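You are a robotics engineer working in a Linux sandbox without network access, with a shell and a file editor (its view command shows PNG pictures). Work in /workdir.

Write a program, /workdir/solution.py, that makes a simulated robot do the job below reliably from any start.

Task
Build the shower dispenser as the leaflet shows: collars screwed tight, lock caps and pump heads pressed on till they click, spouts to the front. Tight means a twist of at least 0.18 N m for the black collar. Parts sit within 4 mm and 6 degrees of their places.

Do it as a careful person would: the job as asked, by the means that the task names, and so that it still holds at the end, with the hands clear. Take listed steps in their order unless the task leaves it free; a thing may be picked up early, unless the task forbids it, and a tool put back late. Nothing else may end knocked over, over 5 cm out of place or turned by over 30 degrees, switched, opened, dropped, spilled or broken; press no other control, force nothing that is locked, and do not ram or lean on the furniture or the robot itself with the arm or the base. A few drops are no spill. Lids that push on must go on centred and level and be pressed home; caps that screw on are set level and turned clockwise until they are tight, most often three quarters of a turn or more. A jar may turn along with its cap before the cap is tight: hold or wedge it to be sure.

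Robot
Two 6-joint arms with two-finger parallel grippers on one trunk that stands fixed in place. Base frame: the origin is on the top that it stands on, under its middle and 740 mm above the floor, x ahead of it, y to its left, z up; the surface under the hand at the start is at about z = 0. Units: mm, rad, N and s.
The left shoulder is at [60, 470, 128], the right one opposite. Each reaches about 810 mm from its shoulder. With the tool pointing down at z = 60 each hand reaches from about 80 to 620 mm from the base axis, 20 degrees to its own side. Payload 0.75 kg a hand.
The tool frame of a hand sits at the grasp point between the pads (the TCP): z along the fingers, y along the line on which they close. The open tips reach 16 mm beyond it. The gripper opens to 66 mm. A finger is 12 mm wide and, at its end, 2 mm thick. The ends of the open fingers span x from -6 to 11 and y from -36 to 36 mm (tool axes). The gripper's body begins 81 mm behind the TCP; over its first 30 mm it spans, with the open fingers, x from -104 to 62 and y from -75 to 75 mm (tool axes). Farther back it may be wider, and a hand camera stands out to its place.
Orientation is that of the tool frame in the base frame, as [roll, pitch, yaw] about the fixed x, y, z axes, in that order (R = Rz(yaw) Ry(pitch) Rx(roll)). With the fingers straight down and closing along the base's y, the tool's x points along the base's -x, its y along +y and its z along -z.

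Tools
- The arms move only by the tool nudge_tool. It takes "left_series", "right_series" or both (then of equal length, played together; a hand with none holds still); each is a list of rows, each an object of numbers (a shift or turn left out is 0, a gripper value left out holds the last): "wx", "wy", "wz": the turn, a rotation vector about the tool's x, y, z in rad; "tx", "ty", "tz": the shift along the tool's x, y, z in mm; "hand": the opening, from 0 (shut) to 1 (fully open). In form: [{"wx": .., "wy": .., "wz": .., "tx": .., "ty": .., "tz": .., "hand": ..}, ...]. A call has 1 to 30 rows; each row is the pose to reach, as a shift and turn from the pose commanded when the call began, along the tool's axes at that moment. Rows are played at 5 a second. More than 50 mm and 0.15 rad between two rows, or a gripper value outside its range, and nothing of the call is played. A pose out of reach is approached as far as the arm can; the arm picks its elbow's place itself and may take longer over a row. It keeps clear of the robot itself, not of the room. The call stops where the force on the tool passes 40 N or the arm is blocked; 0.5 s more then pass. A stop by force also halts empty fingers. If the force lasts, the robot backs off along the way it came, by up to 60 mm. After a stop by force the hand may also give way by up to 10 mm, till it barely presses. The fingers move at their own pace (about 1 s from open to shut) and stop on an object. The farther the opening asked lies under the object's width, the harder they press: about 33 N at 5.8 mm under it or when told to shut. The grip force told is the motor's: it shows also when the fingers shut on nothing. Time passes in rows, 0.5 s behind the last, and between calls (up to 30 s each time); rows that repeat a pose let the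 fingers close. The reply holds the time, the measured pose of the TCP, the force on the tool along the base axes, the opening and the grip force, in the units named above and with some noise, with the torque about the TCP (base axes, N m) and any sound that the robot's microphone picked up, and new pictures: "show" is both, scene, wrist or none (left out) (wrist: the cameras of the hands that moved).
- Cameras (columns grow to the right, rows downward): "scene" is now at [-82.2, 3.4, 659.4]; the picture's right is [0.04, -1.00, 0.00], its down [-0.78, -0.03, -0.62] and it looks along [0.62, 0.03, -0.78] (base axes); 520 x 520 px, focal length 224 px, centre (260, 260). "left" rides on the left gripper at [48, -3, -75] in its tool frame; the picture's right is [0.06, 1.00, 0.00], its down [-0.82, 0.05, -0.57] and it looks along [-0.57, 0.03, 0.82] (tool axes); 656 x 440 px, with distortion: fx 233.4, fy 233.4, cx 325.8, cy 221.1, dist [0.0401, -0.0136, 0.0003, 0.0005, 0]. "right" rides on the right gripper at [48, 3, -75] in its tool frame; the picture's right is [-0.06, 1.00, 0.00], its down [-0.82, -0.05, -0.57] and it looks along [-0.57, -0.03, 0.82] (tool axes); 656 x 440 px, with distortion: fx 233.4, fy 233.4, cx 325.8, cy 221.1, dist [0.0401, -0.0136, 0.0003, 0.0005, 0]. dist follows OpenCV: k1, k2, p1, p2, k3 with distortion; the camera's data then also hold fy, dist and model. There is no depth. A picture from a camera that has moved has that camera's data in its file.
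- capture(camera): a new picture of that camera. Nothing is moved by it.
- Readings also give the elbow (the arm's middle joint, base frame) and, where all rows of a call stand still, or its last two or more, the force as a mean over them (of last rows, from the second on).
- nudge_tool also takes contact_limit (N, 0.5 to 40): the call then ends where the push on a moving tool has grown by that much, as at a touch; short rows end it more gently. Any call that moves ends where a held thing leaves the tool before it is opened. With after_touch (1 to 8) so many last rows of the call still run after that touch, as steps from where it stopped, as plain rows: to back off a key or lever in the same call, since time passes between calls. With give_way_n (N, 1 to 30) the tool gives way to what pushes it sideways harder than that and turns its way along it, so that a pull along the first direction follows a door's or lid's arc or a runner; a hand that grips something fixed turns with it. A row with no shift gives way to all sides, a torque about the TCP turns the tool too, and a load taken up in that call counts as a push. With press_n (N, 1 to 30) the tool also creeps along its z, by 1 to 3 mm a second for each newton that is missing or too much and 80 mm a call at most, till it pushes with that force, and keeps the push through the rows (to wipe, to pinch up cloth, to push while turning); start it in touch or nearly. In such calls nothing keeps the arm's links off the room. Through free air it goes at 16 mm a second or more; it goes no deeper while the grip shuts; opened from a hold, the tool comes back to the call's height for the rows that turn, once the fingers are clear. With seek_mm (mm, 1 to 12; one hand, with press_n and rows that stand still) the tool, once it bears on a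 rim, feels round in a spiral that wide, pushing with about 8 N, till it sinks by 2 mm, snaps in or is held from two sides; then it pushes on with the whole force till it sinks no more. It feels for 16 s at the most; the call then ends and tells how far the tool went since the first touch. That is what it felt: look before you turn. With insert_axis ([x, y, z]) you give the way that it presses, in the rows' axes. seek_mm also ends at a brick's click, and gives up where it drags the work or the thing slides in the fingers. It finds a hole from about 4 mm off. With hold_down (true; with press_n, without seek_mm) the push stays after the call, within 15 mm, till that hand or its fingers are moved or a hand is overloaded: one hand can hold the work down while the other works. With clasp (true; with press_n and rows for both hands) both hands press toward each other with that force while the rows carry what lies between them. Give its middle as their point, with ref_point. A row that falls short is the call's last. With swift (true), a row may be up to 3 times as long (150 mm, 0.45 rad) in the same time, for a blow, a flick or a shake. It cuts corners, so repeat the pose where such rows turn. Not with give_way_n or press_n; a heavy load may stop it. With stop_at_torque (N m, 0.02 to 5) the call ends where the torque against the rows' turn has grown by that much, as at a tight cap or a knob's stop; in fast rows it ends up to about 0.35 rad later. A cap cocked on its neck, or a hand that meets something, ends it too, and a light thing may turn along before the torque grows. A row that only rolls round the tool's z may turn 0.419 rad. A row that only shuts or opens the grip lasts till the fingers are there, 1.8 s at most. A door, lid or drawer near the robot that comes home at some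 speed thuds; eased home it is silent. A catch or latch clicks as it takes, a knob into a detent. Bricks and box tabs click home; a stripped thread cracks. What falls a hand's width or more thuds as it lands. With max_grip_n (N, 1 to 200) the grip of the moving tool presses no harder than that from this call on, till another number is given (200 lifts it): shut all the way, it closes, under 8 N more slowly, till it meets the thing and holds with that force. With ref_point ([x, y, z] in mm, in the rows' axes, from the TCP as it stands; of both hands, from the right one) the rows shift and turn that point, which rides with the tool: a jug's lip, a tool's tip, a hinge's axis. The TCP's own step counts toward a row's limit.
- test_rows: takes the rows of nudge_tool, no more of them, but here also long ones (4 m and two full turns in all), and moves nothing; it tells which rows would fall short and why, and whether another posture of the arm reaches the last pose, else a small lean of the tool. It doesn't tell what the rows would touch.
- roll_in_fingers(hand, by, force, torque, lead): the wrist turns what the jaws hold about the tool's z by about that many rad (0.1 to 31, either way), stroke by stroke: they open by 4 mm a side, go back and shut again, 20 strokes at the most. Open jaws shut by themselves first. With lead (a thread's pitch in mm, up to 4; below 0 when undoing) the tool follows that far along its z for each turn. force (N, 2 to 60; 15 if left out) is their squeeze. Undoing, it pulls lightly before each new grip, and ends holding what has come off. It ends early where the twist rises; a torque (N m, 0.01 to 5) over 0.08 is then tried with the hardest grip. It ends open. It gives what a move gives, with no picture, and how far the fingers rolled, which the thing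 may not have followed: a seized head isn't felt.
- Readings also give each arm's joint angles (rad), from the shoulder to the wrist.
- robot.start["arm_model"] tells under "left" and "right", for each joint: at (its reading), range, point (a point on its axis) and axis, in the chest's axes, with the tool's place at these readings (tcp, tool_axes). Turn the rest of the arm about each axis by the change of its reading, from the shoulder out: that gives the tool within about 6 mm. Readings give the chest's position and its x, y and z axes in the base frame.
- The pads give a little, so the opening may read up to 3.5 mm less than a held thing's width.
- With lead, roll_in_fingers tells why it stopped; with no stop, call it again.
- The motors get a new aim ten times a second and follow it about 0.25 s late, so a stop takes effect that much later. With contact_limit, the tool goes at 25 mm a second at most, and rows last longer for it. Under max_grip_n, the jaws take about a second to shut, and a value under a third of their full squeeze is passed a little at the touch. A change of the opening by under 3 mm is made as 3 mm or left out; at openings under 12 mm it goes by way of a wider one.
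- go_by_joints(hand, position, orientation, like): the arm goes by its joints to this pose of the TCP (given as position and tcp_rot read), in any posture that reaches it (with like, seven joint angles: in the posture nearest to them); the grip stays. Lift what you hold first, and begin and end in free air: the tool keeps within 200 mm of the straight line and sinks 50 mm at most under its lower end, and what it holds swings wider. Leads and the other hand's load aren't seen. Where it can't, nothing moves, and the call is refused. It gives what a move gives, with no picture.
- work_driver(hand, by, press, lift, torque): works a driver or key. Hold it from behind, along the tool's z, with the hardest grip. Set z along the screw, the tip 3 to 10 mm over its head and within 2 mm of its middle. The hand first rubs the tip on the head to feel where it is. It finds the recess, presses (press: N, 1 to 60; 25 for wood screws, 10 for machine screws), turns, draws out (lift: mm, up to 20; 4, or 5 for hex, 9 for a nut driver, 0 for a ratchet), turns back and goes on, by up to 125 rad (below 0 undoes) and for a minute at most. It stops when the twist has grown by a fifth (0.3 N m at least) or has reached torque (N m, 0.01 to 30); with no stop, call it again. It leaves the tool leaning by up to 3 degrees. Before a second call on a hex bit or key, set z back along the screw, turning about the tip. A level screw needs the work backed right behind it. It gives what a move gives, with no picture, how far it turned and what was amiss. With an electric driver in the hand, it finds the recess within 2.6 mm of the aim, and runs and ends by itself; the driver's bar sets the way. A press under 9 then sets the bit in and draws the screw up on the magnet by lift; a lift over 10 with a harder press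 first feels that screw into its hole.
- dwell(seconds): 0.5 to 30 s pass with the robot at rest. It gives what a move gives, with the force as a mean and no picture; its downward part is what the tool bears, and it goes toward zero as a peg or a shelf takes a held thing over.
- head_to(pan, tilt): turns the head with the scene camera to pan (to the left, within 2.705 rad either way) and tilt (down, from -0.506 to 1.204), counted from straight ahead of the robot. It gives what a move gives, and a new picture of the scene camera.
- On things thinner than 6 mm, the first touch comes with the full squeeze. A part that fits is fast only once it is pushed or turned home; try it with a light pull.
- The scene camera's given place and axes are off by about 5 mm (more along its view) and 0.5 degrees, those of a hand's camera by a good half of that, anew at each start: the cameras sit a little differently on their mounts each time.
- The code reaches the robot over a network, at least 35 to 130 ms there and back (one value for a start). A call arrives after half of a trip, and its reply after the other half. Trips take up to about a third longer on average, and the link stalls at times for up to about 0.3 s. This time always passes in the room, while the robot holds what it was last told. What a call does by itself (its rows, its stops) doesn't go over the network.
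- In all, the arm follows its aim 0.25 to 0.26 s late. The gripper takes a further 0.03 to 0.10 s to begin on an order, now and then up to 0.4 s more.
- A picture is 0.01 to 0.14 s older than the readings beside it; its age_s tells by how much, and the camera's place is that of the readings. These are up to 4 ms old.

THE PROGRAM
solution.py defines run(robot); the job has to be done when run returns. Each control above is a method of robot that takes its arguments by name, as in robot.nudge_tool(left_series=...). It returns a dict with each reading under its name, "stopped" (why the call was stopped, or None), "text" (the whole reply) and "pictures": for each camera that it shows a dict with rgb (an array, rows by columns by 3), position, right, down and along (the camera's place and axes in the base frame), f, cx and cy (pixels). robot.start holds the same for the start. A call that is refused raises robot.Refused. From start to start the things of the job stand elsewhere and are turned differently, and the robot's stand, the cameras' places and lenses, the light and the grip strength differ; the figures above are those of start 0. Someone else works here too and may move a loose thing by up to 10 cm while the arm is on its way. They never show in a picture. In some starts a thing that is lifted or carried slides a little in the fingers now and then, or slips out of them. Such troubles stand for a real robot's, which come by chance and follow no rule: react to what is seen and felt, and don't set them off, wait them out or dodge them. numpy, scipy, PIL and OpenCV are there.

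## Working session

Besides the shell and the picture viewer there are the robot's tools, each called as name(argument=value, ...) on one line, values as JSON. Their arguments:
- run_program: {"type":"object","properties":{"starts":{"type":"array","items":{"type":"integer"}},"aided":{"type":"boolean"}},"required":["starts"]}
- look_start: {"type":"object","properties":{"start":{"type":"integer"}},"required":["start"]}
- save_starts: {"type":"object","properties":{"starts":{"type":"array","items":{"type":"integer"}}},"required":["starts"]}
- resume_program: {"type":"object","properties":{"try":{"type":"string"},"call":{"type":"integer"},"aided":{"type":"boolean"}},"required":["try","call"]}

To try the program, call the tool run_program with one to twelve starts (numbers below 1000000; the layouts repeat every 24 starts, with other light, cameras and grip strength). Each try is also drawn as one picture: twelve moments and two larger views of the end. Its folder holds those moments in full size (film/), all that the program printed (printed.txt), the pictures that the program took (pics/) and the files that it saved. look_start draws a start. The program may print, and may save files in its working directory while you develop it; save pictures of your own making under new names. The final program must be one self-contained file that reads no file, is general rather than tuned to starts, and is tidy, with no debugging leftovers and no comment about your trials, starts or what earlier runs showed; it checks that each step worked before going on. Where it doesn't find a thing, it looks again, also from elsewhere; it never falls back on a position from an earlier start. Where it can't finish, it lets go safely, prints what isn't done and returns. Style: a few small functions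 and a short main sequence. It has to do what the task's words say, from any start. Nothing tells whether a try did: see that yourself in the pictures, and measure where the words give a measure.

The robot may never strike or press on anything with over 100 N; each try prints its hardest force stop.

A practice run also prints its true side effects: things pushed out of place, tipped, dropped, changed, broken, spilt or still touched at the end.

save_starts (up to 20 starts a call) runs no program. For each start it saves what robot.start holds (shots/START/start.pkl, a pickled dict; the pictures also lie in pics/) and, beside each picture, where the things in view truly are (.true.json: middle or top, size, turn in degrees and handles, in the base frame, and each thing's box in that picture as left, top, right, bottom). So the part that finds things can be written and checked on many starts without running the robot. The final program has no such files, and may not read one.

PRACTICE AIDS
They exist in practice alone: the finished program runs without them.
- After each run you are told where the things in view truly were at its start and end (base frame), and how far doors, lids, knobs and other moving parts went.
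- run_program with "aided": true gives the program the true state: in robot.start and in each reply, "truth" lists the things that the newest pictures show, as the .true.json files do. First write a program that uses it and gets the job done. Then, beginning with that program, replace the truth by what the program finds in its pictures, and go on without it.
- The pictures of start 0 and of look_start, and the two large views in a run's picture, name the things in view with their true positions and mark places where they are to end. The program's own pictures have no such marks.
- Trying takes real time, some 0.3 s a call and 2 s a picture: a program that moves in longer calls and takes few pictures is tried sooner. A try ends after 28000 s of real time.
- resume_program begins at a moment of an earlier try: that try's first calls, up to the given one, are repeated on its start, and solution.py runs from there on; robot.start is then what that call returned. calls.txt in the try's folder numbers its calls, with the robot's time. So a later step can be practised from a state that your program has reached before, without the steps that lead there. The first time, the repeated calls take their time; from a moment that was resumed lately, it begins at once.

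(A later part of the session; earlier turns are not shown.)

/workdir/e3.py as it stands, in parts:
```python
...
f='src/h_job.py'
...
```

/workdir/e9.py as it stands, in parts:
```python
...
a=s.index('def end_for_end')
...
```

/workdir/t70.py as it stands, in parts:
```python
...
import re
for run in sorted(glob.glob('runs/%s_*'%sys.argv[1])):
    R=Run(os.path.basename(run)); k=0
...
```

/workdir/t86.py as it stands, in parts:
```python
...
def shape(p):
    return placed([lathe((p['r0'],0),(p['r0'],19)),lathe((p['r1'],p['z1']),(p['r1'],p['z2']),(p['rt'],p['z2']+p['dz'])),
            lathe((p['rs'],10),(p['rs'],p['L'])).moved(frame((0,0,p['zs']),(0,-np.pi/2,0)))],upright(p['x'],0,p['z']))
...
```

run_program(starts=[120,123,124,130,134,135,136,138,139,140,141,143], aided=false)

```text
start 120: the program ran to its end; ended at 1879 s after 1009 calls; force stops 0; side effects: none; picture: runs/028_start120/film.png
truly, at the start (base frame, mm): green dispenser bottle middle [473.0, 272.0, 53.0], turned -88.0 degrees; green name plate middle [319.0, 238.0, 22.0], turned -90.0 degrees; dip tube pump middle [434.0, -244.0, 71.0], turned -90.0 degrees; orange dispenser bottle middle [445.0, -16.0, 53.0], turned -125.0 degrees; orange name plate middle [319.0, 362.0, 22.0], turned -90.0 degrees; dip tube pump middle [434.0, -300.0, 71.0], turned -90.0 degrees; purple dispenser bottle middle [465.0, 151.0, 53.0], turned -81.0 degrees; purple name plate middle [319.0, 300.0, 22.0], turned -90.0 degrees; dip tube pump middle [434.0, -356.0, 71.0], turned -90.0 degrees; lock bar middle [239.0, 291.0, 16.0], turned -92.0 degrees; black collar middle [349.0, -251.0, 9.0], turned -113.0 degrees; pump head middle [147.0, -109.0, 11.0], turned -54.0 degrees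; black collar middle [343.0, -326.0, 9.0], turned -87.0 degrees; pump head middle [162.0, -169.0, 11.0], turned -74.0 degrees; black collar middle [331.0, -413.0, 9.0], turned -141.0 degrees; pump head middle [127.0, -353.0, 11.0], turned -145.0 degrees
truly, at the end (base frame, mm): green dispenser bottle middle [334.0, 81.0, 59.0], turned -90.0 degrees; green name plate middle [300.0, 80.0, 24.0], turned -90.0 degrees; dip tube pump middle [335.0, 81.0, 82.0], turned -62.0 degrees; orange dispenser bottle middle [334.0, 0.0, 59.0], turned -91.0 degrees; orange name plate middle [300.0, 0.0, 24.0], turned -89.0 degrees; dip tube pump middle [334.0, 0.0, 82.0], turned -61.0 degrees; purple dispenser bottle middle [333.0, -81.0, 59.0], turned -90.0 degrees; purple name plate middle [299.0, -80.0, 24.0], turned -90.0 degrees; dip tube pump middle [333.0, -81.0, 82.0], turned -43.0 degrees; lock bar middle [334.0, 0.0, 91.0], turned -90.0 degrees; black collar middle [334.0, 81.0, 109.0], turned -97.0 degrees; pump head middle [324.0, 81.0, 146.0], turned -91.0 degrees; black collar middle [334.0, 0.0, 109.0], turned -67.0 degrees; pump head middle [323.0, 0.0, 146.0], turned -90.0 degrees; black collar middle [333.0, -81.0, 109.0], turned -76.0 degrees; pump head middle [323.0, -81.0, 147.0], turned -90.0 degrees

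start 123: the program ran to its end; ended at 1982 s after 1104 calls; force stops 0; side effects: none; picture: runs/028_start123/film.png
truly, at the start (base frame, mm): green dispenser bottle middle [417.0, 379.0, 53.0], turned 19.0 degrees; green name plate middle [319.0, 288.0, 22.0], turned -90.0 degrees; dip tube pump middle [434.0, -194.0, 71.0], turned -90.0 degrees; orange dispenser bottle middle [443.0, 115.0, 53.0], turned -132.0 degrees; orange name plate middle [319.0, 412.0, 22.0], turned -90.0 degrees; dip tube pump middle [434.0, -250.0, 71.0], turned -90.0 degrees; purple dispenser bottle middle [397.0, 485.0, 53.0], turned 142.0 degrees; purple name plate middle [319.0, 350.0, 22.0], turned -90.0 degrees; dip tube pump middle [434.0, -306.0, 71.0], turned -90.0 degrees; lock bar middle [239.0, 340.0, 16.0], turned -90.0 degrees; black collar middle [486.0, -153.0, 9.0], turned 4.0 degrees; pump head middle [151.0, -83.0, 11.0], turned -85.0 degrees; black collar middle [324.0, -189.0, 9.0], turned -96.0 degrees; pump head middle [213.0, -199.0, 11.0], turned -127.0 degrees; black collar middle [340.0, -308.0, 9.0], turned -119.0 degrees; pump head middle [148.0, -314.0, 11.0], turned -78.0 degrees
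truly, at the end (base frame, mm): green dispenser bottle middle [334.0, 130.0, 59.0], turned -1.0 degrees; green name plate middle [299.0, 130.0, 24.0], turned -90.0 degrees; dip tube pump middle [334.0, 131.0, 82.0], turned -75.0 degrees; orange dispenser bottle middle [334.0, 50.0, 59.0], turned -91.0 degrees; orange name plate middle [299.0, 50.0, 24.0], turned -90.0 degrees; purple dispenser bottle middle [334.0, -30.0, 59.0], turned 89.0 degrees; purple name plate middle [299.0, -30.0, 24.0], turned -90.0 degrees; dip tube pump middle [334.0, -30.0, 82.0], turned -76.0 degrees; lock bar middle [333.0, 50.0, 91.0], turned -90.0 degrees; black collar middle [334.0, 50.0, 109.0], turned -98.0 degrees; pump head middle [323.0, 131.0, 146.0], turned -90.0 degrees; black collar middle [334.0, 130.0, 109.0], turned -127.0 degrees; pump head middle [322.0, 50.0, 146.0], turned -90.0 degrees; black collar middle [334.0, -30.0, 109.0], turned -99.0 degrees; pump head middle [323.0, -30.0, 146.0], turned -90.0 degrees; red lock cap middle [334.0, 178.0, 104.0], turned -146.0 degrees

start 124: the program ran to its end; ended at 2222 s after 1183 calls; force stops 0; side effects: none; picture: runs/028_start124/film.png
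truly, at the start (base frame, mm): green dispenser bottle middle [151.0, -8.0, 53.0], turned 54.0 degrees; green name plate middle [319.0, 88.0, 22.0], turned -90.0 degrees; dip tube pump middle [434.0, -394.0, 71.0], turned -90.0 degrees; orange dispenser bottle middle [455.0, -75.0, 53.0], turned -62.0 degrees; orange name plate middle [319.0, 212.0, 22.0], turned -90.0 degrees; dip tube pump middle [434.0, -450.0, 71.0], turned -90.0 degrees; purple dispenser bottle middle [390.0, 108.0, 53.0], turned -115.0 degrees; purple name plate middle [319.0, 150.0, 22.0], turned -90.0 degrees; dip tube pump middle [434.0, -506.0, 71.0], turned -90.0 degrees; lock bar middle [239.0, 140.0, 16.0], turned -90.0 degrees; black collar middle [361.0, -350.0, 9.0], turned -92.0 degrees; pump head middle [267.0, -402.0, 11.0], turned -90.0 degrees; black collar middle [340.0, -453.0, 9.0], turned -89.0 degrees; pump head middle [150.0, -369.0, 11.0], turned -124.0 degrees; black collar middle [311.0, -524.0, 9.0], turned -88.0 degrees; pump head middle [292.0, -459.0, 11.0], turned 0.0 degrees
truly, at the end (base frame, mm): green dispenser bottle middle [334.0, -70.0, 59.0], turned -1.0 degrees; green name plate middle [300.0, -70.0, 24.0], turned -90.0 degrees; orange dispenser bottle middle [334.0, -150.0, 59.0], turned -91.0 degrees; orange name plate middle [300.0, -149.0, 24.0], turned -90.0 degrees; purple dispenser bottle middle [333.0, -230.0, 59.0], turned -90.0 degrees; purple name plate middle [299.0, -230.0, 24.0], turned -89.0 degrees; lock bar middle [334.0, -150.0, 91.0], turned -90.0 degrees; black collar middle [334.0, -70.0, 109.0], turned -122.0 degrees; pump head middle [323.0, -70.0, 146.0], turned -90.0 degrees; black collar middle [334.0, -150.0, 109.0],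 turned -54.0 degrees; pump head middle [322.0, -230.0, 147.0], turned -89.0 degrees; black collar middle [333.0, -230.0, 109.0], turned -26.0 degrees; pump head middle [324.0, -150.0, 147.0], turned -90.0 degrees; red lock cap middle [334.0, -22.0, 104.0], turned -37.0 degrees; red lock cap middle [334.0, -278.0, 104.0], turned 40.0 degrees

start 130: the program ran to its end; ended at 2146 s after 1170 calls; force stops 0; side effects: none; picture: runs/028_start130/film.png
truly, at the start (base frame, mm): green dispenser bottle middle [480.0, 370.0, 53.0], turned 90.0 degrees; green name plate middle [319.0, 138.0, 22.0], turned -90.0 degrees; dip tube pump middle [434.0, -344.0, 71.0], turned -90.0 degrees; orange dispenser bottle middle [188.0, -11.0, 53.0], turned 91.0 degrees; orange name plate middle [319.0, 262.0, 22.0], turned -90.0 degrees; dip tube pump middle [434.0, -400.0, 71.0], turned -90.0 degrees; purple dispenser bottle middle [438.0, 273.0, 53.0], turned 22.0 degrees; purple name plate middle [319.0, 200.0, 22.0], turned -90.0 degrees; dip tube pump middle [434.0, -456.0, 71.0], turned -90.0 degrees; lock bar middle [239.0, 190.0, 16.0], turned -90.0 degrees; black collar middle [320.0, -359.0, 9.0], turned -58.0 degrees; pump head middle [124.0, -245.0, 11.0], turned -93.0 degrees; black collar middle [377.0, -365.0, 9.0], turned -96.0 degrees; pump head middle [330.0, -288.0, 11.0], turned -101.0 degrees; black collar middle [342.0, -439.0, 9.0], turned -117.0 degrees; pump head middle [211.0, -404.0, 11.0], turned -75.0 degrees
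truly, at the end (base frame, mm): green dispenser bottle middle [334.0, -19.0, 59.0], turned 0.0 degrees; green name plate middle [300.0, -21.0, 24.0], turned -91.0 degrees; dip tube pump middle [334.0, -19.0, 82.0], turned -64.0 degrees; orange dispenser bottle middle [334.0, -100.0, 59.0], turned 89.0 degrees; orange name plate middle [300.0, -99.0, 24.0], turned -90.0 degrees; dip tube pump middle [334.0, -100.0, 82.0], turned -46.0 degrees; purple dispenser bottle middle [334.0, -179.0, 59.0], turned -91.0 degrees; purple name plate middle [300.0, -180.0, 24.0], turned -90.0 degrees; dip tube pump middle [334.0, -179.0, 82.0], turned -46.0 degrees; lock bar middle [333.0, -100.0, 91.0], turned -90.0 degrees; black collar middle [334.0, -19.0, 109.0], turned -37.0 degrees; pump head middle [323.0, -101.0, 147.0], turned -89.0 degrees; black collar middle [334.0, -100.0, 109.0], turned -49.0 degrees; pump head middle [323.0, -19.0, 146.0], turned -91.0 degrees; black collar middle [334.0, -179.0, 109.0], turned -104.0 degrees; pump head middle [323.0, -180.0, 147.0], turned -89.0 degrees

start 134: the program ran to its end; ended at 2000 s after 1112 calls; force stops 0; side effects: none; picture: runs/028_start134/film.png
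truly, at the start (base frame, mm): green dispenser bottle middle [415.0, 217.0, 53.0], turned 91.0 degrees; green name plate middle [319.0, 88.0, 22.0], turned -90.0 degrees; dip tube pump middle [434.0, -394.0, 71.0], turned -90.0 degrees; orange dispenser bottle middle [545.0, 219.0, 53.0], turned -134.0 degrees; orange name plate middle [319.0, 212.0, 22.0], turned -90.0 degrees; dip tube pump middle [434.0, -450.0, 71.0], turned -90.0 degrees; purple dispenser bottle middle [491.0, -7.0, 53.0], turned -2.0 degrees; purple name plate middle [319.0, 150.0, 22.0], turned -90.0 degrees; dip tube pump middle [434.0, -506.0, 71.0], turned -90.0 degrees; lock bar middle [239.0, 140.0, 16.0], turned -90.0 degrees; black collar middle [344.0, -347.0, 9.0], turned 49.0 degrees; pump head middle [261.0, -349.0, 11.0], turned 106.0 degrees; black collar middle [330.0, -439.0, 9.0], turned -78.0 degrees; pump head middle [163.0, -384.0, 11.0], turned 20.0 degrees; black collar middle [334.0, -557.0, 9.0], turned -67.0 degrees; pump head middle [249.0, -417.0, 11.0], turned -98.0 degrees
truly, at the end (base frame, mm): green dispenser bottle middle [334.0, -70.0, 59.0], turned 89.0 degrees; green name plate middle [300.0, -71.0, 24.0], turned -90.0 degrees; orange dispenser bottle middle [334.0, -150.0, 59.0], turned 179.0 degrees; orange name plate middle [300.0, -150.0, 24.0], turned -90.0 degrees; purple dispenser bottle middle [334.0, -230.0, 59.0], turned -1.0 degrees; purple name plate middle [300.0, -230.0, 24.0], turned -89.0 degrees; lock bar middle [333.0, -151.0, 91.0], turned -90.0 degrees; black collar middle [334.0, -70.0, 109.0], turned 68.0 degrees; pump head middle [324.0, -71.0, 146.0], turned -91.0 degrees; black collar middle [334.0, -150.0, 109.0], turned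 -50.0 degrees; pump head middle [324.0, -230.0, 147.0], turned -90.0 degrees; black collar middle [334.0, -230.0, 109.0], turned 11.0 degrees; pump head middle [323.0, -149.0, 147.0], turned -89.0 degrees; red lock cap middle [334.0, -22.0, 104.0], turned -87.0 degrees; red lock cap middle [334.0, -278.0, 104.0], turned -128.0 degrees

start 135: the program ran to its end; ended at 2071 s after 1084 calls; force stops 0; side effects: none; picture: runs/028_start135/film.png
truly, at the start (base frame, mm): green dispenser bottle middle [480.0, 250.0, 53.0], turned 66.0 degrees; green name plate middle [319.0, 288.0, 22.0], turned -90.0 degrees; dip tube pump middle [434.0, -194.0, 71.0], turned -90.0 degrees; orange dispenser bottle middle [397.0, 512.0, 53.0], turned 76.0 degrees; orange name plate middle [319.0, 412.0, 22.0], turned -90.0 degrees; dip tube pump middle [434.0, -250.0, 71.0], turned -90.0 degrees; purple dispenser bottle middle [415.0, 391.0, 53.0], turned 162.0 degrees; purple name plate middle [319.0, 350.0, 22.0], turned -90.0 degrees; dip tube pump middle [434.0, -306.0, 71.0], turned -90.0 degrees; lock bar middle [239.0, 340.0, 16.0], turned -90.0 degrees; black collar middle [319.0, -193.0, 9.0], turned -108.0 degrees; pump head middle [137.0, -103.0, 11.0], turned -119.0 degrees; black collar middle [454.0, -129.0, 9.0], turned -87.0 degrees; pump head middle [351.0, -289.0, 11.0], turned -116.0 degrees; black collar middle [188.0, -242.0, 9.0], turned -10.0 degrees; pump head middle [155.0, -330.0, 11.0], turned -123.0 degrees
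truly, at the end (base frame, mm): green dispenser bottle middle [333.0, 129.0, 59.0], turned 0.0 degrees; green name plate middle [299.0, 131.0, 24.0], turned -90.0 degrees; dip tube pump middle [333.0, 130.0, 82.0], turned -50.0 degrees; orange dispenser bottle middle [333.0, 50.0, 59.0], turned 0.0 degrees; orange name plate middle [299.0, 50.0, 24.0], turned -89.0 degrees; dip tube pump middle [334.0, 50.0, 82.0], turned -58.0 degrees; purple dispenser bottle middle [334.0, -29.0, 59.0], turned 90.0 degrees; purple name plate middle [299.0, -30.0, 24.0], turned -90.0 degrees; dip tube pump middle [333.0, -29.0, 82.0], turned -66.0 degrees; lock bar middle [333.0, 49.0, 91.0], turned -90.0 degrees; black collar middle [333.0, 50.0, 109.0], turned -121.0 degrees; pump head middle [322.0, 130.0, 147.0], turned -90.0 degrees; black collar middle [333.0, 129.0, 109.0], turned 34.0 degrees; pump head middle [323.0, 50.0, 147.0], turned -91.0 degrees; black collar middle [334.0, -29.0, 109.0], turned -24.0 degrees; pump head middle [322.0, -29.0, 146.0], turned -90.0 degrees

start 136: the program ran to its end; ended at 2257 s after 1190 calls; force stops 0; side effects: none; picture: runs/028_start136/film.png
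truly, at the start (base frame, mm): green dispenser bottle middle [441.0, 230.0, 53.0], turned 79.0 degrees; green name plate middle [319.0, 188.0, 22.0], turned -90.0 degrees; dip tube pump middle [434.0, -294.0, 71.0], turned -90.0 degrees; orange dispenser bottle middle [211.0, -27.0, 53.0], turned 95.0 degrees; orange name plate middle [319.0, 312.0, 22.0], turned -90.0 degrees; dip tube pump middle [434.0, -350.0, 71.0], turned -90.0 degrees; purple dispenser bottle middle [505.0, 367.0, 53.0], turned 166.0 degrees; purple name plate middle [319.0, 250.0, 22.0], turned -90.0 degrees; dip tube pump middle [434.0, -406.0, 71.0], turned -90.0 degrees; lock bar middle [239.0, 240.0, 16.0], turned -90.0 degrees; black collar middle [314.0, -281.0, 9.0], turned -96.0 degrees; pump head middle [132.0, -251.0, 11.0], turned -43.0 degrees; black collar middle [368.0, -348.0, 9.0], turned -86.0 degrees; pump head middle [131.0, -352.0, 11.0], turned -91.0 degrees; black collar middle [355.0, -420.0, 9.0], turned -113.0 degrees; pump head middle [197.0, -368.0, 11.0], turned -65.0 degrees
truly, at the end (base frame, mm): green dispenser bottle middle [334.0, 30.0, 59.0], turned 0.0 degrees; green name plate middle [300.0, 30.0, 24.0], turned -90.0 degrees; orange dispenser bottle middle [334.0, -50.0, 59.0], turned 89.0 degrees; orange name plate middle [299.0, -50.0, 24.0], turned -90.0 degrees; dip tube pump middle [333.0, -50.0, 82.0], turned -39.0 degrees; purple dispenser bottle middle [334.0, -130.0, 59.0], turned 89.0 degrees; purple name plate middle [300.0, -130.0, 24.0], turned -89.0 degrees; dip tube pump middle [335.0, -130.0, 82.0], turned -66.0 degrees; lock bar middle [335.0, -50.0, 91.0], turned -90.0 degrees; black collar middle [334.0, 30.0, 109.0], turned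 -81.0 degrees; pump head middle [324.0, 31.0, 146.0], turned -90.0 degrees; black collar middle [334.0, -50.0, 109.0], turned -46.0 degrees; pump head middle [324.0, -130.0, 146.0], turned -90.0 degrees; black collar middle [334.0, -130.0, 109.0], turned -82.0 degrees; pump head middle [323.0, -51.0, 146.0], turned -89.0 degrees; red lock cap middle [334.0, -178.0, 104.0], turned -137.0 degrees

start 138: the program ran to its end; ended at 2047 s after 1158 calls; force stops 0; side effects: none; picture: runs/028_start138/film.png
truly, at the start (base frame, mm): green dispenser bottle middle [462.0, 29.0, 53.0], turned -165.0 degrees; green name plate middle [319.0, 238.0, 22.0], turned -90.0 degrees; dip tube pump middle [434.0, -244.0, 71.0], turned -90.0 degrees; orange dispenser bottle middle [406.0, 334.0, 53.0], turned 146.0 degrees; orange name plate middle [319.0, 362.0, 22.0], turned -90.0 degrees; dip tube pump middle [434.0, -300.0, 71.0], turned -90.0 degrees; purple dispenser bottle middle [393.0, 479.0, 53.0], turned 66.0 degrees; purple name plate middle [319.0, 300.0, 22.0], turned -90.0 degrees; dip tube pump middle [434.0, -356.0, 71.0], turned -90.0 degrees; lock bar middle [239.0, 290.0, 16.0], turned -90.0 degrees; black collar middle [330.0, -202.0, 9.0], turned -92.0 degrees; pump head middle [174.0, -194.0, 11.0], turned -121.0 degrees; black collar middle [277.0, -185.0, 9.0], turned -121.0 degrees; pump head middle [212.0, -290.0, 11.0], turned -84.0 degrees; black collar middle [372.0, -290.0, 9.0], turned -110.0 degrees; pump head middle [234.0, -372.0, 11.0], turned -121.0 degrees
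truly, at the end (base frame, mm): green dispenser bottle middle [334.0, 79.0, 59.0], turned 180.0 degrees; green name plate middle [300.0, 80.0, 24.0], turned -90.0 degrees; orange dispenser bottle middle [333.0, 1.0, 59.0], turned 90.0 degrees; orange name plate middle [300.0, -1.0, 24.0], turned -90.0 degrees; purple dispenser bottle middle [333.0, -81.0, 59.0], turned 0.0 degrees; purple name plate middle [299.0, -81.0, 24.0], turned -90.0 degrees; lock bar middle [334.0, 0.0, 91.0], turned -90.0 degrees; black collar middle [333.0, 1.0, 109.0], turned -93.0 degrees; pump head middle [322.0, 79.0, 148.0], turned -89.0 degrees; black collar middle [334.0, 79.0, 109.0], turned -135.0 degrees; pump head middle [323.0, 1.0, 147.0], turned -90.0 degrees; black collar middle [333.0, -81.0, 109.0], turned -61.0 degrees; pump head middle [322.0, -81.0, 147.0], turned -90.0 degrees; red lock cap middle [334.0, 128.0, 104.0], turned -132.0 degrees; red lock cap middle [334.0, -128.0, 104.0], turned 89.0 degrees

start 139: the program ran to its end; ended at 2274 s after 1230 calls; force stops 0; side effects: none; picture: runs/028_start139/film.png
truly, at the start (base frame, mm): green dispenser bottle middle [480.0, 58.0, 53.0], turned 5.0 degrees; green name plate middle [319.0, 288.0, 22.0], turned -90.0 degrees; dip tube pump middle [434.0, -194.0, 71.0], turned -90.0 degrees; orange dispenser bottle middle [485.0, -56.0, 53.0], turned -152.0 degrees; orange name plate middle [319.0, 412.0, 22.0], turned -90.0 degrees; dip tube pump middle [434.0, -250.0, 71.0], turned -90.0 degrees; purple dispenser bottle middle [529.0, 428.0, 53.0], turned 159.0 degrees; purple name plate middle [319.0, 350.0, 22.0], turned -90.0 degrees; dip tube pump middle [434.0, -306.0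, 71.0], turned -90.0 degrees; lock bar middle [239.0, 340.0, 16.0], turned -90.0 degrees; black collar middle [279.0, -147.0, 9.0], turned -2.0 degrees; pump head middle [201.0, -183.0, 11.0], turned -78.0 degrees; black collar middle [336.0, -237.0, 9.0], turned -89.0 degrees; pump head middle [266.0, -255.0, 11.0], turned 101.0 degrees; black collar middle [324.0, -368.0, 9.0], turned -114.0 degrees; pump head middle [199.0, -337.0, 11.0], turned -62.0 degrees
truly, at the end (base frame, mm): green dispenser bottle middle [334.0, 130.0, 59.0], turned 0.0 degrees; green name plate middle [299.0, 130.0, 24.0], turned -90.0 degrees; dip tube pump middle [334.0, 131.0, 82.0], turned -94.0 degrees; orange dispenser bottle middle [333.0, 50.0, 59.0], turned 180.0 degrees; orange name plate middle [299.0, 50.0, 24.0], turned -90.0 degrees; dip tube pump middle [334.0, 51.0, 82.0], turned -62.0 degrees; purple dispenser bottle middle [335.0, -30.0, 59.0], turned 90.0 degrees; purple name plate middle [300.0, -30.0, 24.0], turned -90.0 degrees; dip tube pump middle [334.0, -30.0, 82.0], turned -54.0 degrees; lock bar middle [334.0, 50.0, 91.0], turned -90.0 degrees; black collar middle [334.0, 130.0, 109.0], turned -24.0 degrees; pump head middle [323.0, 131.0, 146.0], turned -91.0 degrees; black collar middle [333.0, 50.0, 109.0], turned -57.0 degrees; pump head middle [323.0, 51.0, 146.0], turned -91.0 degrees; black collar middle [335.0, -30.0, 109.0], turned -115.0 degrees; pump head middle [323.0, -30.0, 146.0], turned -90.0 degrees

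start 140: the program ran to its end; ended at 1940 s after 1035 calls; force stops 0; side effects: none; picture: runs/028_start140/film.png
truly, at the start (base frame, mm): green dispenser bottle middle [470.0, -31.0, 53.0], turned -26.0 degrees; green name plate middle [319.0, 288.0, 22.0], turned -90.0 degrees; dip tube pump middle [434.0, -194.0, 71.0], turned -90.0 degrees; orange dispenser bottle middle [466.0, 128.0, 53.0], turned -1.0 degrees; orange name plate middle [319.0, 412.0, 22.0], turned -90.0 degrees; dip tube pump middle [434.0, -250.0, 71.0], turned -90.0 degrees; purple dispenser bottle middle [154.0, 306.0, 53.0], turned 81.0 degrees; purple name plate middle [319.0, 350.0, 22.0], turned -90.0 degrees; dip tube pump middle [434.0, -306.0, 71.0], turned -90.0 degrees; lock bar middle [239.0, 340.0, 16.0], turned -90.0 degrees; black collar middle [367.0, -210.0, 9.0], turned -105.0 degrees; pump head middle [135.0, -113.0, 11.0], turned -56.0 degrees; black collar middle [336.0, -266.0, 9.0], turned -85.0 degrees; pump head middle [189.0, -244.0, 11.0], turned -58.0 degrees; black collar middle [348.0, -343.0, 9.0], turned -65.0 degrees; pump head middle [129.0, -297.0, 11.0], turned -79.0 degrees
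truly, at the end (base frame, mm): green dispenser bottle middle [334.0, 130.0, 59.0], turned -2.0 degrees; green name plate middle [300.0, 130.0, 24.0], turned -90.0 degrees; dip tube pump middle [334.0, 130.0, 82.0], turned -70.0 degrees; orange dispenser bottle middle [334.0, 50.0, 59.0], turned -1.0 degrees; orange name plate middle [300.0, 49.0, 24.0], turned -90.0 degrees; purple dispenser bottle middle [334.0, -30.0, 59.0], turned 89.0 degrees; purple name plate middle [300.0, -31.0, 24.0], turned -90.0 degrees; dip tube pump middle [334.0, -30.0, 82.0], turned -61.0 degrees; lock bar middle [334.0, 50.0, 91.0], turned -90.0 degrees; black collar middle [334.0, 130.0, 109.0], turned -47.0 degrees; pump head middle [323.0, 130.0, 146.0], turned -90.0 degrees; black collar middle [334.0, 50.0, 109.0], turned -81.0 degrees; pump head middle [323.0, 51.0, 146.0], turned -90.0 degrees; black collar middle [334.0, -30.0, 109.0], turned -61.0 degrees; pump head middle [323.0, -30.0, 146.0], turned -89.0 degrees; red lock cap middle [334.0, 178.0, 104.0], turned -90.0 degrees

start 141: the program ran to its end; ended at 2185 s after 1270 calls; force stops 0; side effects: none; picture: runs/028_start141/film.png
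truly, at the start (base frame, mm): green dispenser bottle middle [240.0, 58.0, 53.0], turned 84.0 degrees; green name plate middle [319.0, 288.0, 22.0], turned -90.0 degrees; dip tube pump middle [434.0, -194.0, 71.0], turned -90.0 degrees; orange dispenser bottle middle [389.0, 245.0, 53.0], turned 6.0 degrees; orange name plate middle [319.0, 412.0, 22.0], turned -90.0 degrees; dip tube pump middle [434.0, -250.0, 71.0], turned -90.0 degrees; purple dispenser bottle middle [479.0, 396.0, 53.0], turned 146.0 degrees; purple name plate middle [319.0, 350.0, 22.0], turned -90.0 degrees; dip tube pump middle [434.0, -306.0, 71.0], turned -90.0 degrees; lock bar middle [239.0, 340.0, 16.0], turned -90.0 degrees; black collar middle [323.0, -207.0, 9.0], turned -97.0 degrees; pump head middle [186.0, -99.0, 11.0], turned -71.0 degrees; black collar middle [349.0, -262.0, 9.0], turned -99.0 degrees; pump head middle [244.0, -224.0, 11.0], turned -122.0 degrees; black collar middle [314.0, -334.0, 9.0], turned -117.0 degrees; pump head middle [136.0, -317.0, 11.0], turned 88.0 degrees
truly, at the end (base frame, mm): green dispenser bottle middle [334.0, 131.0, 59.0], turned 90.0 degrees; green name plate middle [300.0, 129.0, 24.0], turned -90.0 degrees; dip tube pump middle [334.0, 131.0, 82.0], turned -74.0 degrees; orange dispenser bottle middle [333.0, 50.0, 59.0], turned 0.0 degrees; orange name plate middle [300.0, 50.0, 24.0], turned -89.0 degrees; purple dispenser bottle middle [334.0, -30.0, 59.0], turned 89.0 degrees; purple name plate middle [300.0, -31.0, 24.0], turned -89.0 degrees; dip tube pump middle [333.0, -30.0, 82.0], turned -61.0 degrees; lock bar middle [335.0, 50.0, 91.0], turned -90.0 degrees; black collar middle [334.0, 131.0, 109.0], turned -61.0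 degrees; pump head middle [323.0, 131.0, 147.0], turned -91.0 degrees; black collar middle [333.0, 50.0, 109.0], turned -78.0 degrees; pump head middle [322.0, 50.0, 147.0], turned -91.0 degrees; black collar middle [334.0, -30.0, 109.0], turned -97.0 degrees; pump head middle [322.0, -30.0, 146.0], turned -90.0 degrees; red lock cap middle [334.0, 178.0, 104.0], turned -80.0 degrees

start 143: the program ran to its end; ended at 2033 s after 1108 calls; force stops 0; side effects: none; picture: runs/028_start143/film.png
truly, at the start (base frame, mm): green dispenser bottle middle [386.0, 193.0, 53.0], turned -172.0 degrees; green name plate middle [319.0, 188.0, 22.0], turned -90.0 degrees; dip tube pump middle [434.0, -294.0, 71.0], turned -90.0 degrees; orange dispenser bottle middle [504.0, 379.0, 53.0], turned -58.0 degrees; orange name plate middle [319.0, 312.0, 22.0], turned -90.0 degrees; dip tube pump middle [434.0, -350.0, 71.0], turned -90.0 degrees; purple dispenser bottle middle [402.0, 338.0, 53.0], turned 156.0 degrees; purple name plate middle [319.0, 250.0, 22.0], turned -90.0 degrees; dip tube pump middle [434.0, -406.0, 71.0], turned -90.0 degrees; lock bar middle [239.0, 240.0, 16.0], turned -90.0 degrees; black collar middle [415.0, -230.0, 9.0], turned -67.0 degrees; pump head middle [124.0, -254.0, 11.0], turned -76.0 degrees; black collar middle [361.0, -347.0, 9.0], turned -107.0 degrees; pump head middle [215.0, -299.0, 11.0], turned -90.0 degrees; black collar middle [326.0, -460.0, 9.0], turned -71.0 degrees; pump head middle [261.0, -393.0, 11.0], turned -81.0 degrees
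truly, at the end (base frame, mm): green dispenser bottle middle [334.0, 30.0, 59.0], turned 179.0 degrees; green name plate middle [299.0, 31.0, 24.0], turned -90.0 degrees; orange dispenser bottle middle [333.0, -51.0, 59.0], turned -90.0 degrees; orange name plate middle [300.0, -50.0, 24.0], turned -90.0 degrees; dip tube pump middle [334.0, -51.0, 82.0], turned -58.0 degrees; purple dispenser bottle middle [334.0, -130.0, 59.0], turned 89.0 degrees; purple name plate middle [299.0, -130.0, 24.0], turned -90.0 degrees; dip tube pump middle [334.0, -130.0, 82.0], turned -46.0 degrees; lock bar middle [333.0, -50.0, 91.0], turned -90.0 degrees; black collar middle [334.0, 30.0, 109.0], turned -50.0 degrees; pump head middle [323.0, -51.0, 148.0], turned -90.0 degrees; black collar middle [333.0, -51.0, 109.0], turned -73.0 degrees; pump head middle [323.0, 31.0, 146.0], turned -90.0 degrees; black collar middle [334.0, -130.0, 109.0], turned -20.0 degrees; pump head middle [323.0, -130.0, 146.0], turned -90.0 degrees; red lock cap middle [334.0, 78.0, 104.0], turned 22.0 degrees
```

```bash
cd /workdir; ls runs/028_start120 runs/028_start120/film; sed -n '1,3p;700,703p' runs/028_start120/calls.txt | cut -c1-220; for d in runs/028_*; do echo -n "$d printed: $(wc -c < $d/printed.txt) "; done; echo; python3 -c "
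import cv2; print(cv2.imread('runs/028_start120/film.png').shape)"
```

```text
runs/028_start120:
calls.txt
film
film.png
pics
printed.txt
solution.py

runs/028_start120/film:
00_0s.png
01_68s.png
02_110s.png
03_184s.png
04_304s.png
05_427s.png
06_658s.png
07_858s.png
08_1059s.png
09_1311s.png
10_1533s.png
11_1879s.png
1 0.8 s go_by_joints
2 5.9 s nudge_tool
3 6.7 s go_by_joints
700 1298.2 s nudge_tool
701 1299.5 s nudge_tool
702 1300.5 s nudge_tool
703 1303.3 s nudge_tool
runs/028_start120 printed: 0 runs/028_start123 printed: 0 runs/028_start124 printed: 0 runs/028_start130 printed: 0 runs/028_start134 printed: 0 runs/028_start135 printed: 0 runs/028_start136 printed: 0 runs/028_start138 printed: 0 runs/028_start139 printed: 0 runs/028_start140 printed: 0 runs/028_start141 printed: 0 runs/028_start143 printed: 0 
(1000, 1280, 3)
```

View /workdir/runs/028_start120/film.png

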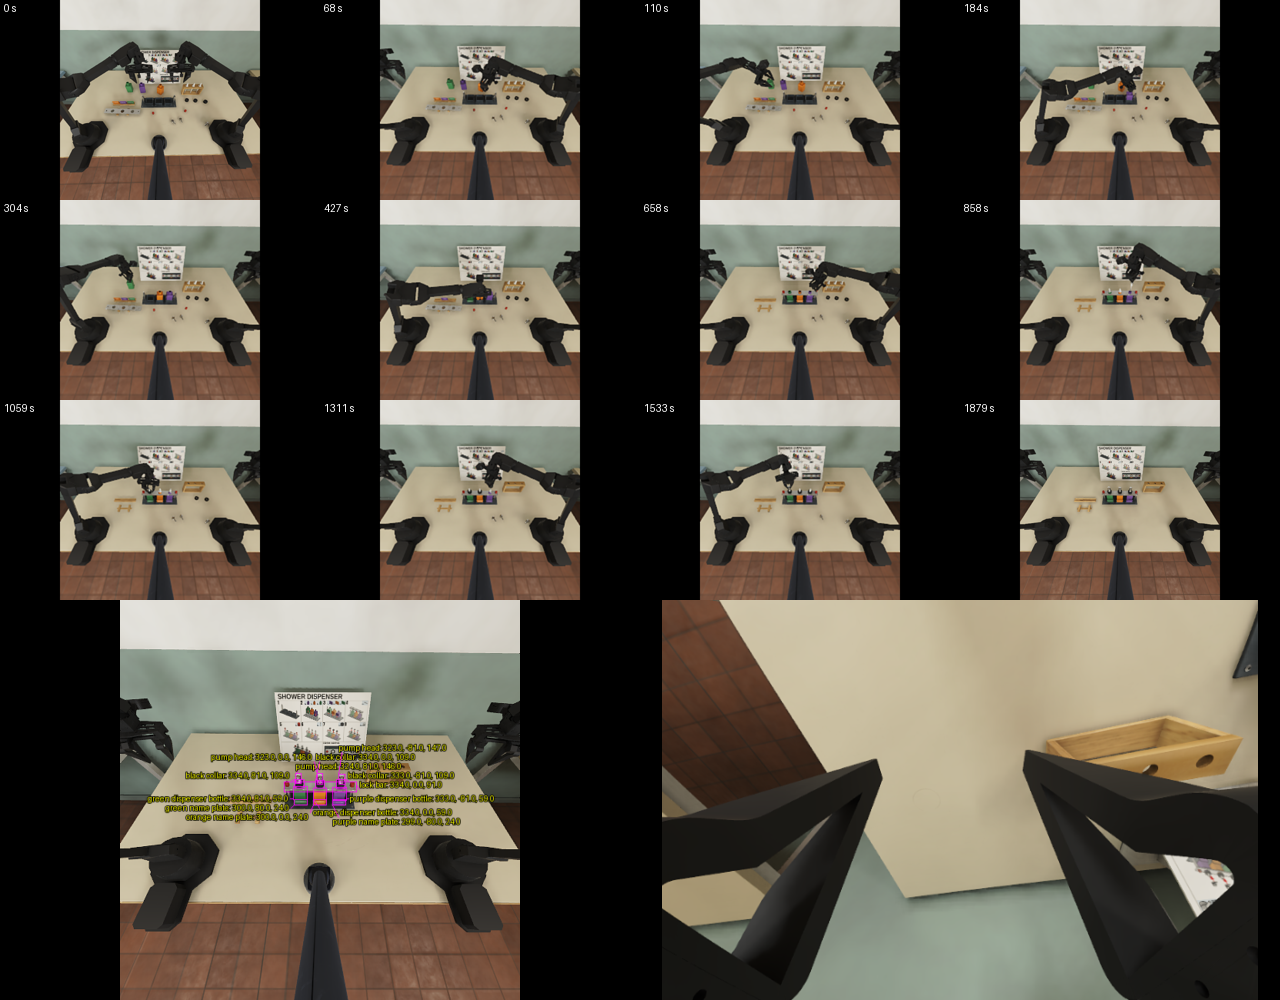

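```bash
cd /workdir && cat > ends.py <<'E'
import cv2,glob,sys,numpy as np
ims=[]
for d in sorted(glob.glob('runs/%s_*'%sys.argv[1])):
    im=cv2.imread(sorted(glob.glob(d+'/film/*.png'))[-1]); f=im.astype(int)
    H,W=im.shape[:2]
    m=(f[...,2]>170)&(f[...,0]<70)&(f[...,1]>80)&(f[...,1]<140); m[:int(H*.42)]=0; m[int(H*.68):]=0
    ys,xs=np.nonzero(m); x,y=int(np.median(xs)),int(np.median(ys))
    c=cv2.resize(im[y-46:y+20,x-52:x+52],None,fx=3,fy=3,interpolation=cv2.INTER_CUBIC)
    cv2.putText(c,d[-3:],(3,14),0,.5,(0,0,255),2); ims.append(c)
while len(ims)%4: ims.append(ims[0]*0)
cv2.imwrite('v/a.png',np.vstack([np.hstack(ims[i:i+4]) for i in range(0,len(ims),4)]))
E
python3 ends.py 028
```

```text
(no output)
```

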